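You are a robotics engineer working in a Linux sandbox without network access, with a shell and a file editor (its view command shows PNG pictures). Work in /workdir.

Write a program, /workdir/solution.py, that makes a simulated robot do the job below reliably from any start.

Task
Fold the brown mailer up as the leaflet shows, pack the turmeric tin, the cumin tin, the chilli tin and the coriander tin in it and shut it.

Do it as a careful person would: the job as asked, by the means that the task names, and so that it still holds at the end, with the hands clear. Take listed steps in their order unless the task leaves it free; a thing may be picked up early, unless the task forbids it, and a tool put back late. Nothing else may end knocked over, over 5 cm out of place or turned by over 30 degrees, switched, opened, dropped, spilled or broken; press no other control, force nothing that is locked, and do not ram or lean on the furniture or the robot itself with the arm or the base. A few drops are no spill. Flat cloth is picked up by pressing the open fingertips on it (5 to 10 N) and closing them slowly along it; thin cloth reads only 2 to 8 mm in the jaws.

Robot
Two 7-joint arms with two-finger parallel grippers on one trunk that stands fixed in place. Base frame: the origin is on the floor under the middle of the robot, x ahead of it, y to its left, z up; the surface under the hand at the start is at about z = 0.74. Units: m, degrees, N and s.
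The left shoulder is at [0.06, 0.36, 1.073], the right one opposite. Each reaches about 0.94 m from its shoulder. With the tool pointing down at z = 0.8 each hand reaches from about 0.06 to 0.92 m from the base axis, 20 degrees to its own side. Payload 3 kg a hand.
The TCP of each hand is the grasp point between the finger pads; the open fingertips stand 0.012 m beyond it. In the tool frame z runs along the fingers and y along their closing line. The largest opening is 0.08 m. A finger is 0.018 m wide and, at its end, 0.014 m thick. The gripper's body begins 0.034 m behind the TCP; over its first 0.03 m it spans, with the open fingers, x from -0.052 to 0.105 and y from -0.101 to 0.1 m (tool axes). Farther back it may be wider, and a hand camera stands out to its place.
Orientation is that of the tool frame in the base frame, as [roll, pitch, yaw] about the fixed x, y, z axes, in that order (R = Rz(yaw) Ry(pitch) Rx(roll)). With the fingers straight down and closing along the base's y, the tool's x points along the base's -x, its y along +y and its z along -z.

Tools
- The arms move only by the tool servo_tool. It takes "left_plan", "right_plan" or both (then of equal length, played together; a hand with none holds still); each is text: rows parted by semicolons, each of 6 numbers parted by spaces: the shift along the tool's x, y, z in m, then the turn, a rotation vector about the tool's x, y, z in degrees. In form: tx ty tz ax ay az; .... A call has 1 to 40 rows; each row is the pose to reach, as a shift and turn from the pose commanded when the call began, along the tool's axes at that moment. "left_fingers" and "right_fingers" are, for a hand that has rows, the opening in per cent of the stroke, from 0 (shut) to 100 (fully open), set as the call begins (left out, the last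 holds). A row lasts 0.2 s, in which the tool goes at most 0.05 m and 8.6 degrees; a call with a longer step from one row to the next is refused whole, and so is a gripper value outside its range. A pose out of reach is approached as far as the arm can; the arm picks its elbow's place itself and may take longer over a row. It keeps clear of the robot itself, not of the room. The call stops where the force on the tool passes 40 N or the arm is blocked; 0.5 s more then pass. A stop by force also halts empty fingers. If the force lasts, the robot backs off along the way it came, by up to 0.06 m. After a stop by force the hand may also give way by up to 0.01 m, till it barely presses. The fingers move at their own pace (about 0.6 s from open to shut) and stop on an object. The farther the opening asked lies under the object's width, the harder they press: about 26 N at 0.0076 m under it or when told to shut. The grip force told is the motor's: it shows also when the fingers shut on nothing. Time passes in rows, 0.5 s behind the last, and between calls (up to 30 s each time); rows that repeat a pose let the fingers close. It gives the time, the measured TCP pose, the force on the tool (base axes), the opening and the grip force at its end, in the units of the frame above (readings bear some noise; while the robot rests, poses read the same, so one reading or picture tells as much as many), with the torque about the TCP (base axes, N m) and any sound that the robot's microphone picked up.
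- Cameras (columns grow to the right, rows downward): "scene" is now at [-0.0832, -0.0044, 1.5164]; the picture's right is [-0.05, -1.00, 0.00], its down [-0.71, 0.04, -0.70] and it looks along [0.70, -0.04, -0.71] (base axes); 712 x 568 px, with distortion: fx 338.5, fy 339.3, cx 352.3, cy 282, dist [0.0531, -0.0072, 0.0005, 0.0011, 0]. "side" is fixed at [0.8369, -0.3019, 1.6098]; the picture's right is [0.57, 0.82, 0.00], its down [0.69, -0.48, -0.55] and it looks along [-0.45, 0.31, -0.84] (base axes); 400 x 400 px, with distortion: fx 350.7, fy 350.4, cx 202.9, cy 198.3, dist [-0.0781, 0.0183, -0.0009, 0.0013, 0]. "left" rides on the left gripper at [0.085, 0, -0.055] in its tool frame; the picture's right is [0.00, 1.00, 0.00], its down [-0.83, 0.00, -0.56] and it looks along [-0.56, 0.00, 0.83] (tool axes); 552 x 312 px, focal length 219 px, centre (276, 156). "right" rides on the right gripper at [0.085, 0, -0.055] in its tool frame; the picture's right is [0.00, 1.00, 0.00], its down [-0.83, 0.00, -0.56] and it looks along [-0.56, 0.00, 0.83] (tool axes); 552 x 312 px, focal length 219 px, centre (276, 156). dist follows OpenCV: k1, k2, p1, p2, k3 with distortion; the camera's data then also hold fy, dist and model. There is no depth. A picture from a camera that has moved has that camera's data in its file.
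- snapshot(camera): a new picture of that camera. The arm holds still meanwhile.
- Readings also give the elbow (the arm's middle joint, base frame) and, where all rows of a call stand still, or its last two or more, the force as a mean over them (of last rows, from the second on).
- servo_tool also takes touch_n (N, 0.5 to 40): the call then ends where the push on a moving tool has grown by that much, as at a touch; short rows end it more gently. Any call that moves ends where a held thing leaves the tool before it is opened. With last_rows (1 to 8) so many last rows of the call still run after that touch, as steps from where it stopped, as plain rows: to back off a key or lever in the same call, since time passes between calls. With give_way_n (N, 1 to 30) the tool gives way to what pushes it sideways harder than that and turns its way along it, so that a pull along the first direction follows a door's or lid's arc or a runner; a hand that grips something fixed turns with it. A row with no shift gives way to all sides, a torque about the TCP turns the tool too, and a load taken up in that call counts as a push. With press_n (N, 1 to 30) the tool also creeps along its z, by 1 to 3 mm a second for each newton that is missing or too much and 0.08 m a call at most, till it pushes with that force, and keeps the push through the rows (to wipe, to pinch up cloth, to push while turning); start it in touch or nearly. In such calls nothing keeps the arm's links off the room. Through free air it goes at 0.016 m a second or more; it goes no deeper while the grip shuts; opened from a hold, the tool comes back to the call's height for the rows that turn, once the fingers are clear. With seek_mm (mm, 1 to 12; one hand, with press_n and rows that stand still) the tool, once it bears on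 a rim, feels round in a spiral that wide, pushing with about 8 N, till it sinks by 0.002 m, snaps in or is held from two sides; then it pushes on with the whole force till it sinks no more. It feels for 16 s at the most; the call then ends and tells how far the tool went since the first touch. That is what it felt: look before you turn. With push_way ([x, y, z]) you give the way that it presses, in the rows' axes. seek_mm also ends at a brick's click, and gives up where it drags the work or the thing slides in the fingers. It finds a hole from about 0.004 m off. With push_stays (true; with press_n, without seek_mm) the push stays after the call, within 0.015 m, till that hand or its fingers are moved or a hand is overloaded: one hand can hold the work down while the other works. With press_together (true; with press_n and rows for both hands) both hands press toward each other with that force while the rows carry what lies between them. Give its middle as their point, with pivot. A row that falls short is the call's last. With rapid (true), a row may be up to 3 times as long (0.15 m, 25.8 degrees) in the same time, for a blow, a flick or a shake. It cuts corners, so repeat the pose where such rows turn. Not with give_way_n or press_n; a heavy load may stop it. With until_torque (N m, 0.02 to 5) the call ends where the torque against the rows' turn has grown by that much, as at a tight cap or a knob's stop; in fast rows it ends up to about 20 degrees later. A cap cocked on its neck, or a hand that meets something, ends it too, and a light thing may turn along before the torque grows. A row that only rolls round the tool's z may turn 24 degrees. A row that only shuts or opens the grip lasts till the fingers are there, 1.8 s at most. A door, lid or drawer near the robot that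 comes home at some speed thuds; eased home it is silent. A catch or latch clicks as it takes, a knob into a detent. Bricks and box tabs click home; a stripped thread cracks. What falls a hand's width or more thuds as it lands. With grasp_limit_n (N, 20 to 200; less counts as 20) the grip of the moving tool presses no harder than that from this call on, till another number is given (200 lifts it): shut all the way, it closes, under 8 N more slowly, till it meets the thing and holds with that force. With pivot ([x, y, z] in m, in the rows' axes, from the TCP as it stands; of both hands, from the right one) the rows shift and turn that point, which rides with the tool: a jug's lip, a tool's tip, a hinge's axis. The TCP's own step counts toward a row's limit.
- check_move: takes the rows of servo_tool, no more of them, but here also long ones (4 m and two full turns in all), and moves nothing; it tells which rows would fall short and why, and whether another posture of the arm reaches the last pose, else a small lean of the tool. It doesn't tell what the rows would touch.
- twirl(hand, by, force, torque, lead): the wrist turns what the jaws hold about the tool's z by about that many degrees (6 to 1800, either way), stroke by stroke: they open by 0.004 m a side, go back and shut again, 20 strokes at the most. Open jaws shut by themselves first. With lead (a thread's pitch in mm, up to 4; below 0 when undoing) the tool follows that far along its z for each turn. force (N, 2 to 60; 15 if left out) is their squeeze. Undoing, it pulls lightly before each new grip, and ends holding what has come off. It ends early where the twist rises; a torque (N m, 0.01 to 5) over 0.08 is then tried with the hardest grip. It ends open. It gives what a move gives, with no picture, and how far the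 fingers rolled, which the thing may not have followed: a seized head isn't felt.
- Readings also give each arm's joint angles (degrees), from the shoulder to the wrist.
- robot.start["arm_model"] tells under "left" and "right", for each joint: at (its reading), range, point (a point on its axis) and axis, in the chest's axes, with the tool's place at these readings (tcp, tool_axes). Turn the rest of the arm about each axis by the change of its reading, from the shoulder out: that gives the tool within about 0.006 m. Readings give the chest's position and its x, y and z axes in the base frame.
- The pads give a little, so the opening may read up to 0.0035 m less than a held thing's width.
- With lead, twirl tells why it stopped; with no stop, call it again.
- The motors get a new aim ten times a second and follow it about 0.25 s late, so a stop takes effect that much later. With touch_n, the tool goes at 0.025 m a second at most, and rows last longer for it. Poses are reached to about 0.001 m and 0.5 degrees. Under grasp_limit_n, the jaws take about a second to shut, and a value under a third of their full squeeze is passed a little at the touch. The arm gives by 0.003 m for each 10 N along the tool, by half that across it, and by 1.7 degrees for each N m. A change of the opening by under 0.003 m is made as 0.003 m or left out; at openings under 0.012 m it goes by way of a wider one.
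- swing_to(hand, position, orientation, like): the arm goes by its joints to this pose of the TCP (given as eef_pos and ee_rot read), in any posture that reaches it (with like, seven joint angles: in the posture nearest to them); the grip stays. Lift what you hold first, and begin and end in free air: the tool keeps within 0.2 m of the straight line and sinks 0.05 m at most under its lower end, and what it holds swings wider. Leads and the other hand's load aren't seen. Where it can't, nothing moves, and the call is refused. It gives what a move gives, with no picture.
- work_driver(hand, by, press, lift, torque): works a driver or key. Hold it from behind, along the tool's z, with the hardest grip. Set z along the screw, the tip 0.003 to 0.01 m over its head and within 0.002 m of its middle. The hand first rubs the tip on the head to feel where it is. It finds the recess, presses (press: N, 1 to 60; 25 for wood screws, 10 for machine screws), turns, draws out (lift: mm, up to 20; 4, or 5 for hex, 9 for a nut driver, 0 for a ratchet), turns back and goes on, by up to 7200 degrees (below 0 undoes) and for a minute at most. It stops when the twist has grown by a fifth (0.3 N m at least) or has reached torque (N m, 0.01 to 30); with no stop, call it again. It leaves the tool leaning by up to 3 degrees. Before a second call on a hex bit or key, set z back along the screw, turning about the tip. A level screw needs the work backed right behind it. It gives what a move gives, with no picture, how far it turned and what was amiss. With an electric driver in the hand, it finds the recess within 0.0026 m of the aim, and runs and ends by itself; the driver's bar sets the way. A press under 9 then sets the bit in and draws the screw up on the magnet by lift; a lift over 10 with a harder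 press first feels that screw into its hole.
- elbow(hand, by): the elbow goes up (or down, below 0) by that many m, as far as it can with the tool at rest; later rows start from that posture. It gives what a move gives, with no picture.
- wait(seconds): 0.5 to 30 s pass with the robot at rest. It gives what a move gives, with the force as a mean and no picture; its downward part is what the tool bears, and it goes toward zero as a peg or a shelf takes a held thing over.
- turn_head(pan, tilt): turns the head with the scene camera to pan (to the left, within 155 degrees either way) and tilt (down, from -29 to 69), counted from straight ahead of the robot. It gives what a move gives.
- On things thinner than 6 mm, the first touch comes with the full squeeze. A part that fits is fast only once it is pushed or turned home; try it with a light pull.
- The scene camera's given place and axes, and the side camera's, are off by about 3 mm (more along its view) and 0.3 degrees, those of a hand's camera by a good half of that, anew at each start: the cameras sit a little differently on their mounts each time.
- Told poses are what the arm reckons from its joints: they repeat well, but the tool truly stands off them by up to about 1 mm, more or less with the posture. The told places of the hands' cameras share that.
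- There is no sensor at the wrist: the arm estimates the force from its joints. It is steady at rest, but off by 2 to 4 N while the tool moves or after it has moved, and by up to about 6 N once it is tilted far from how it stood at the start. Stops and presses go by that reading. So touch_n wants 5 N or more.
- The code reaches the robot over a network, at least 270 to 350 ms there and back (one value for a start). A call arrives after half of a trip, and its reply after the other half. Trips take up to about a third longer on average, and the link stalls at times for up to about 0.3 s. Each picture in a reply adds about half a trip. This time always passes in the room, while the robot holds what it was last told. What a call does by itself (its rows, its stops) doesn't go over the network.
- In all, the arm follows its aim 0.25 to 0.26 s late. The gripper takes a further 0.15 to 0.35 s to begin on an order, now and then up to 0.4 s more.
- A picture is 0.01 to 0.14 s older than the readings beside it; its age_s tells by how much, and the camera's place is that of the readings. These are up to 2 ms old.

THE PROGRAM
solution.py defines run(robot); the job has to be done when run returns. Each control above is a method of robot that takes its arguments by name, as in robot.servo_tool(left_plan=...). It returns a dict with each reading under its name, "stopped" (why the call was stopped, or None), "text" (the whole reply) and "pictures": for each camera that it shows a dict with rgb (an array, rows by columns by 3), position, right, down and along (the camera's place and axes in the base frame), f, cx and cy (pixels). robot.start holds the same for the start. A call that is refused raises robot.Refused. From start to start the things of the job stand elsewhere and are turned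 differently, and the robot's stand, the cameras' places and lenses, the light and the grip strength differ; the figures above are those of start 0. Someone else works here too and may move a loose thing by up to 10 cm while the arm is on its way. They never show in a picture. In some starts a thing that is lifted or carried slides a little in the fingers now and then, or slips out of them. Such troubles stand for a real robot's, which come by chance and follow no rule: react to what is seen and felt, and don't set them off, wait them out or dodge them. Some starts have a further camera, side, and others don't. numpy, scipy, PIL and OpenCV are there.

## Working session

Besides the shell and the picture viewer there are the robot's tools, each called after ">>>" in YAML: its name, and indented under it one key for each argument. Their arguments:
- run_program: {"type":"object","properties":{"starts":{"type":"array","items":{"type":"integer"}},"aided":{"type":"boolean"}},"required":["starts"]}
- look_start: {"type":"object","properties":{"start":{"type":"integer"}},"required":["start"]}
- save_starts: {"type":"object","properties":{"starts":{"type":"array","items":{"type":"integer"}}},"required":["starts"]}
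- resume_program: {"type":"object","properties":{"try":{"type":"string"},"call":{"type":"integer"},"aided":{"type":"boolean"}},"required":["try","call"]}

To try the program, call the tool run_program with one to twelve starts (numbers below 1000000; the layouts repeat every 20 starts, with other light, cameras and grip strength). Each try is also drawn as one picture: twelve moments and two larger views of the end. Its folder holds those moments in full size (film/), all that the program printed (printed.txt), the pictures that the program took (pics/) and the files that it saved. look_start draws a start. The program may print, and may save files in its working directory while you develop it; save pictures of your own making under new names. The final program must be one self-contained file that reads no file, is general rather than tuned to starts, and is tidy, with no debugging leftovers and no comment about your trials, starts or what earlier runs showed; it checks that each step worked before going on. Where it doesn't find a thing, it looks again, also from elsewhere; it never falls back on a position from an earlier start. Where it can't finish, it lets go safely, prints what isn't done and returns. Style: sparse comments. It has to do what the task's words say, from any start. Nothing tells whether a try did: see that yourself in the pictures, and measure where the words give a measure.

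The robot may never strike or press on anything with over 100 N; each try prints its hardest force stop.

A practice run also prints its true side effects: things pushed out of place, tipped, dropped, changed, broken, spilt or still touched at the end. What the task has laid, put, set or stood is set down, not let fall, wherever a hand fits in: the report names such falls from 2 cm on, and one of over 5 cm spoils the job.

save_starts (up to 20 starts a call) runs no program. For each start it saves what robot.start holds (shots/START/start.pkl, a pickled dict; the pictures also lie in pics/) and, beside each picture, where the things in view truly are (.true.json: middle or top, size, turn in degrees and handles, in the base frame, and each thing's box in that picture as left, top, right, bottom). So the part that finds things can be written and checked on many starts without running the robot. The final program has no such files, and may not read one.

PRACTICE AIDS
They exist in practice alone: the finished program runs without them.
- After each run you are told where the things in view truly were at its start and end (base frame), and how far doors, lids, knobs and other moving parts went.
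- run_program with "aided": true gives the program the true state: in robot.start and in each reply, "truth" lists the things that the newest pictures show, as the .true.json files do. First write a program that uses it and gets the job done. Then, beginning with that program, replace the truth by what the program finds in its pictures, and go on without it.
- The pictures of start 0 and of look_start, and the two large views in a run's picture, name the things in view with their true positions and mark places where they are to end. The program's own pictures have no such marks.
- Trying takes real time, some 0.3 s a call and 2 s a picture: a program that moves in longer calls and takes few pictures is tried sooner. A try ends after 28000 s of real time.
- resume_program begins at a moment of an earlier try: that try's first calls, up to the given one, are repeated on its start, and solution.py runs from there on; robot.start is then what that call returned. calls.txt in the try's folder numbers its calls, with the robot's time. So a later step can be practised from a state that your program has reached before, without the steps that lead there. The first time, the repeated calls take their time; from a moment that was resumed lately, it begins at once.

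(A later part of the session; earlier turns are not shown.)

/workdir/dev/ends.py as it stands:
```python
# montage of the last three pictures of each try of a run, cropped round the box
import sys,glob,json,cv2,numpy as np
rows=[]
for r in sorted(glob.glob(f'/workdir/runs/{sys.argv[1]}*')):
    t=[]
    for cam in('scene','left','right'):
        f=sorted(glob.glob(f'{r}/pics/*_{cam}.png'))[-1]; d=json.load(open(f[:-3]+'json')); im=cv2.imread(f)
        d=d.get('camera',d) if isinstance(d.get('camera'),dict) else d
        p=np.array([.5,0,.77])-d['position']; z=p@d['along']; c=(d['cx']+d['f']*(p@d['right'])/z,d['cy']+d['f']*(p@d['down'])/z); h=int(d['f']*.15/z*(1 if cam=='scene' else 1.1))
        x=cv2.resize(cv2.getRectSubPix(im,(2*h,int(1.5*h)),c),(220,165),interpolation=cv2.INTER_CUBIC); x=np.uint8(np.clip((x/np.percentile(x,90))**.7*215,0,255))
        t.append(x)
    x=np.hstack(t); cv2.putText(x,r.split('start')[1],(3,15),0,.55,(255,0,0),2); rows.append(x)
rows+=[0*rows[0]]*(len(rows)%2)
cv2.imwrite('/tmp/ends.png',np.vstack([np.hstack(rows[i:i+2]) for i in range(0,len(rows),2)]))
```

```bash
cd /workdir; cmp solution.py dev/final_v4.py && python3 dev/ends.py 099; grep -nE "open\(|pickle|import |print\(|truth|start ?[0-9]|trial" solution.py
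```

```text
6:from itertools import product
8:import cv2
9:import numpy as np
10:from numpy.linalg import inv, norm
11:from scipy.ndimage import maximum_filter1d
12:from scipy.optimize import linear_sum_assignment
13:from scipy.spatial import ConvexHull
14:from scipy.spatial.transform import Rotation
1396:                print(f'Starting again on {what}: {trouble}')
1431:        print(f'Not done, with all that follows it: {trouble}')
1435:            print(f'The hands could not be taken away: {blocked}')
```

View /tmp/ends.png

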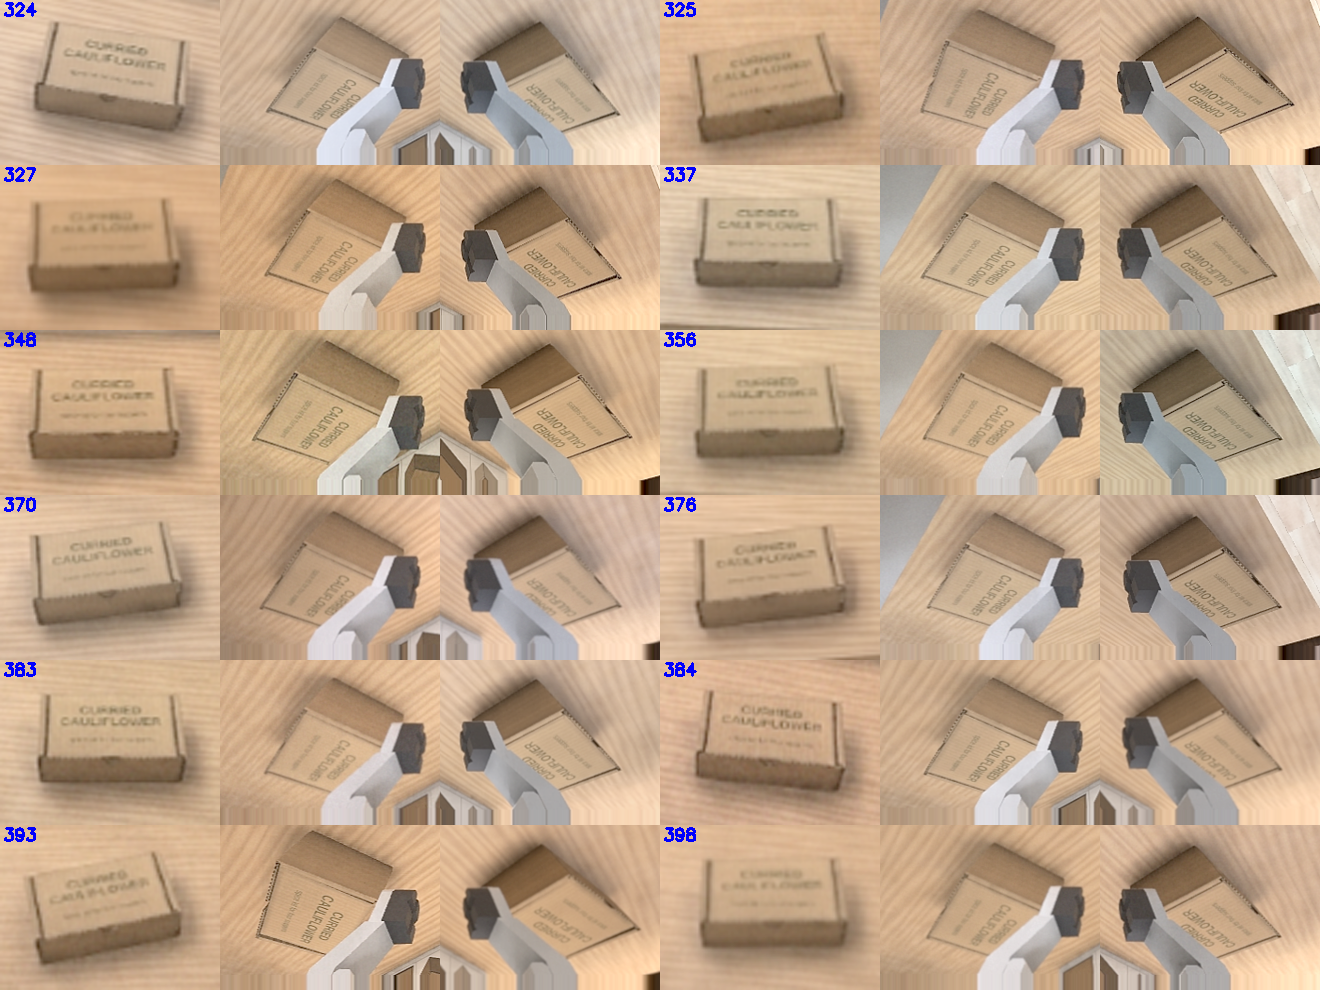

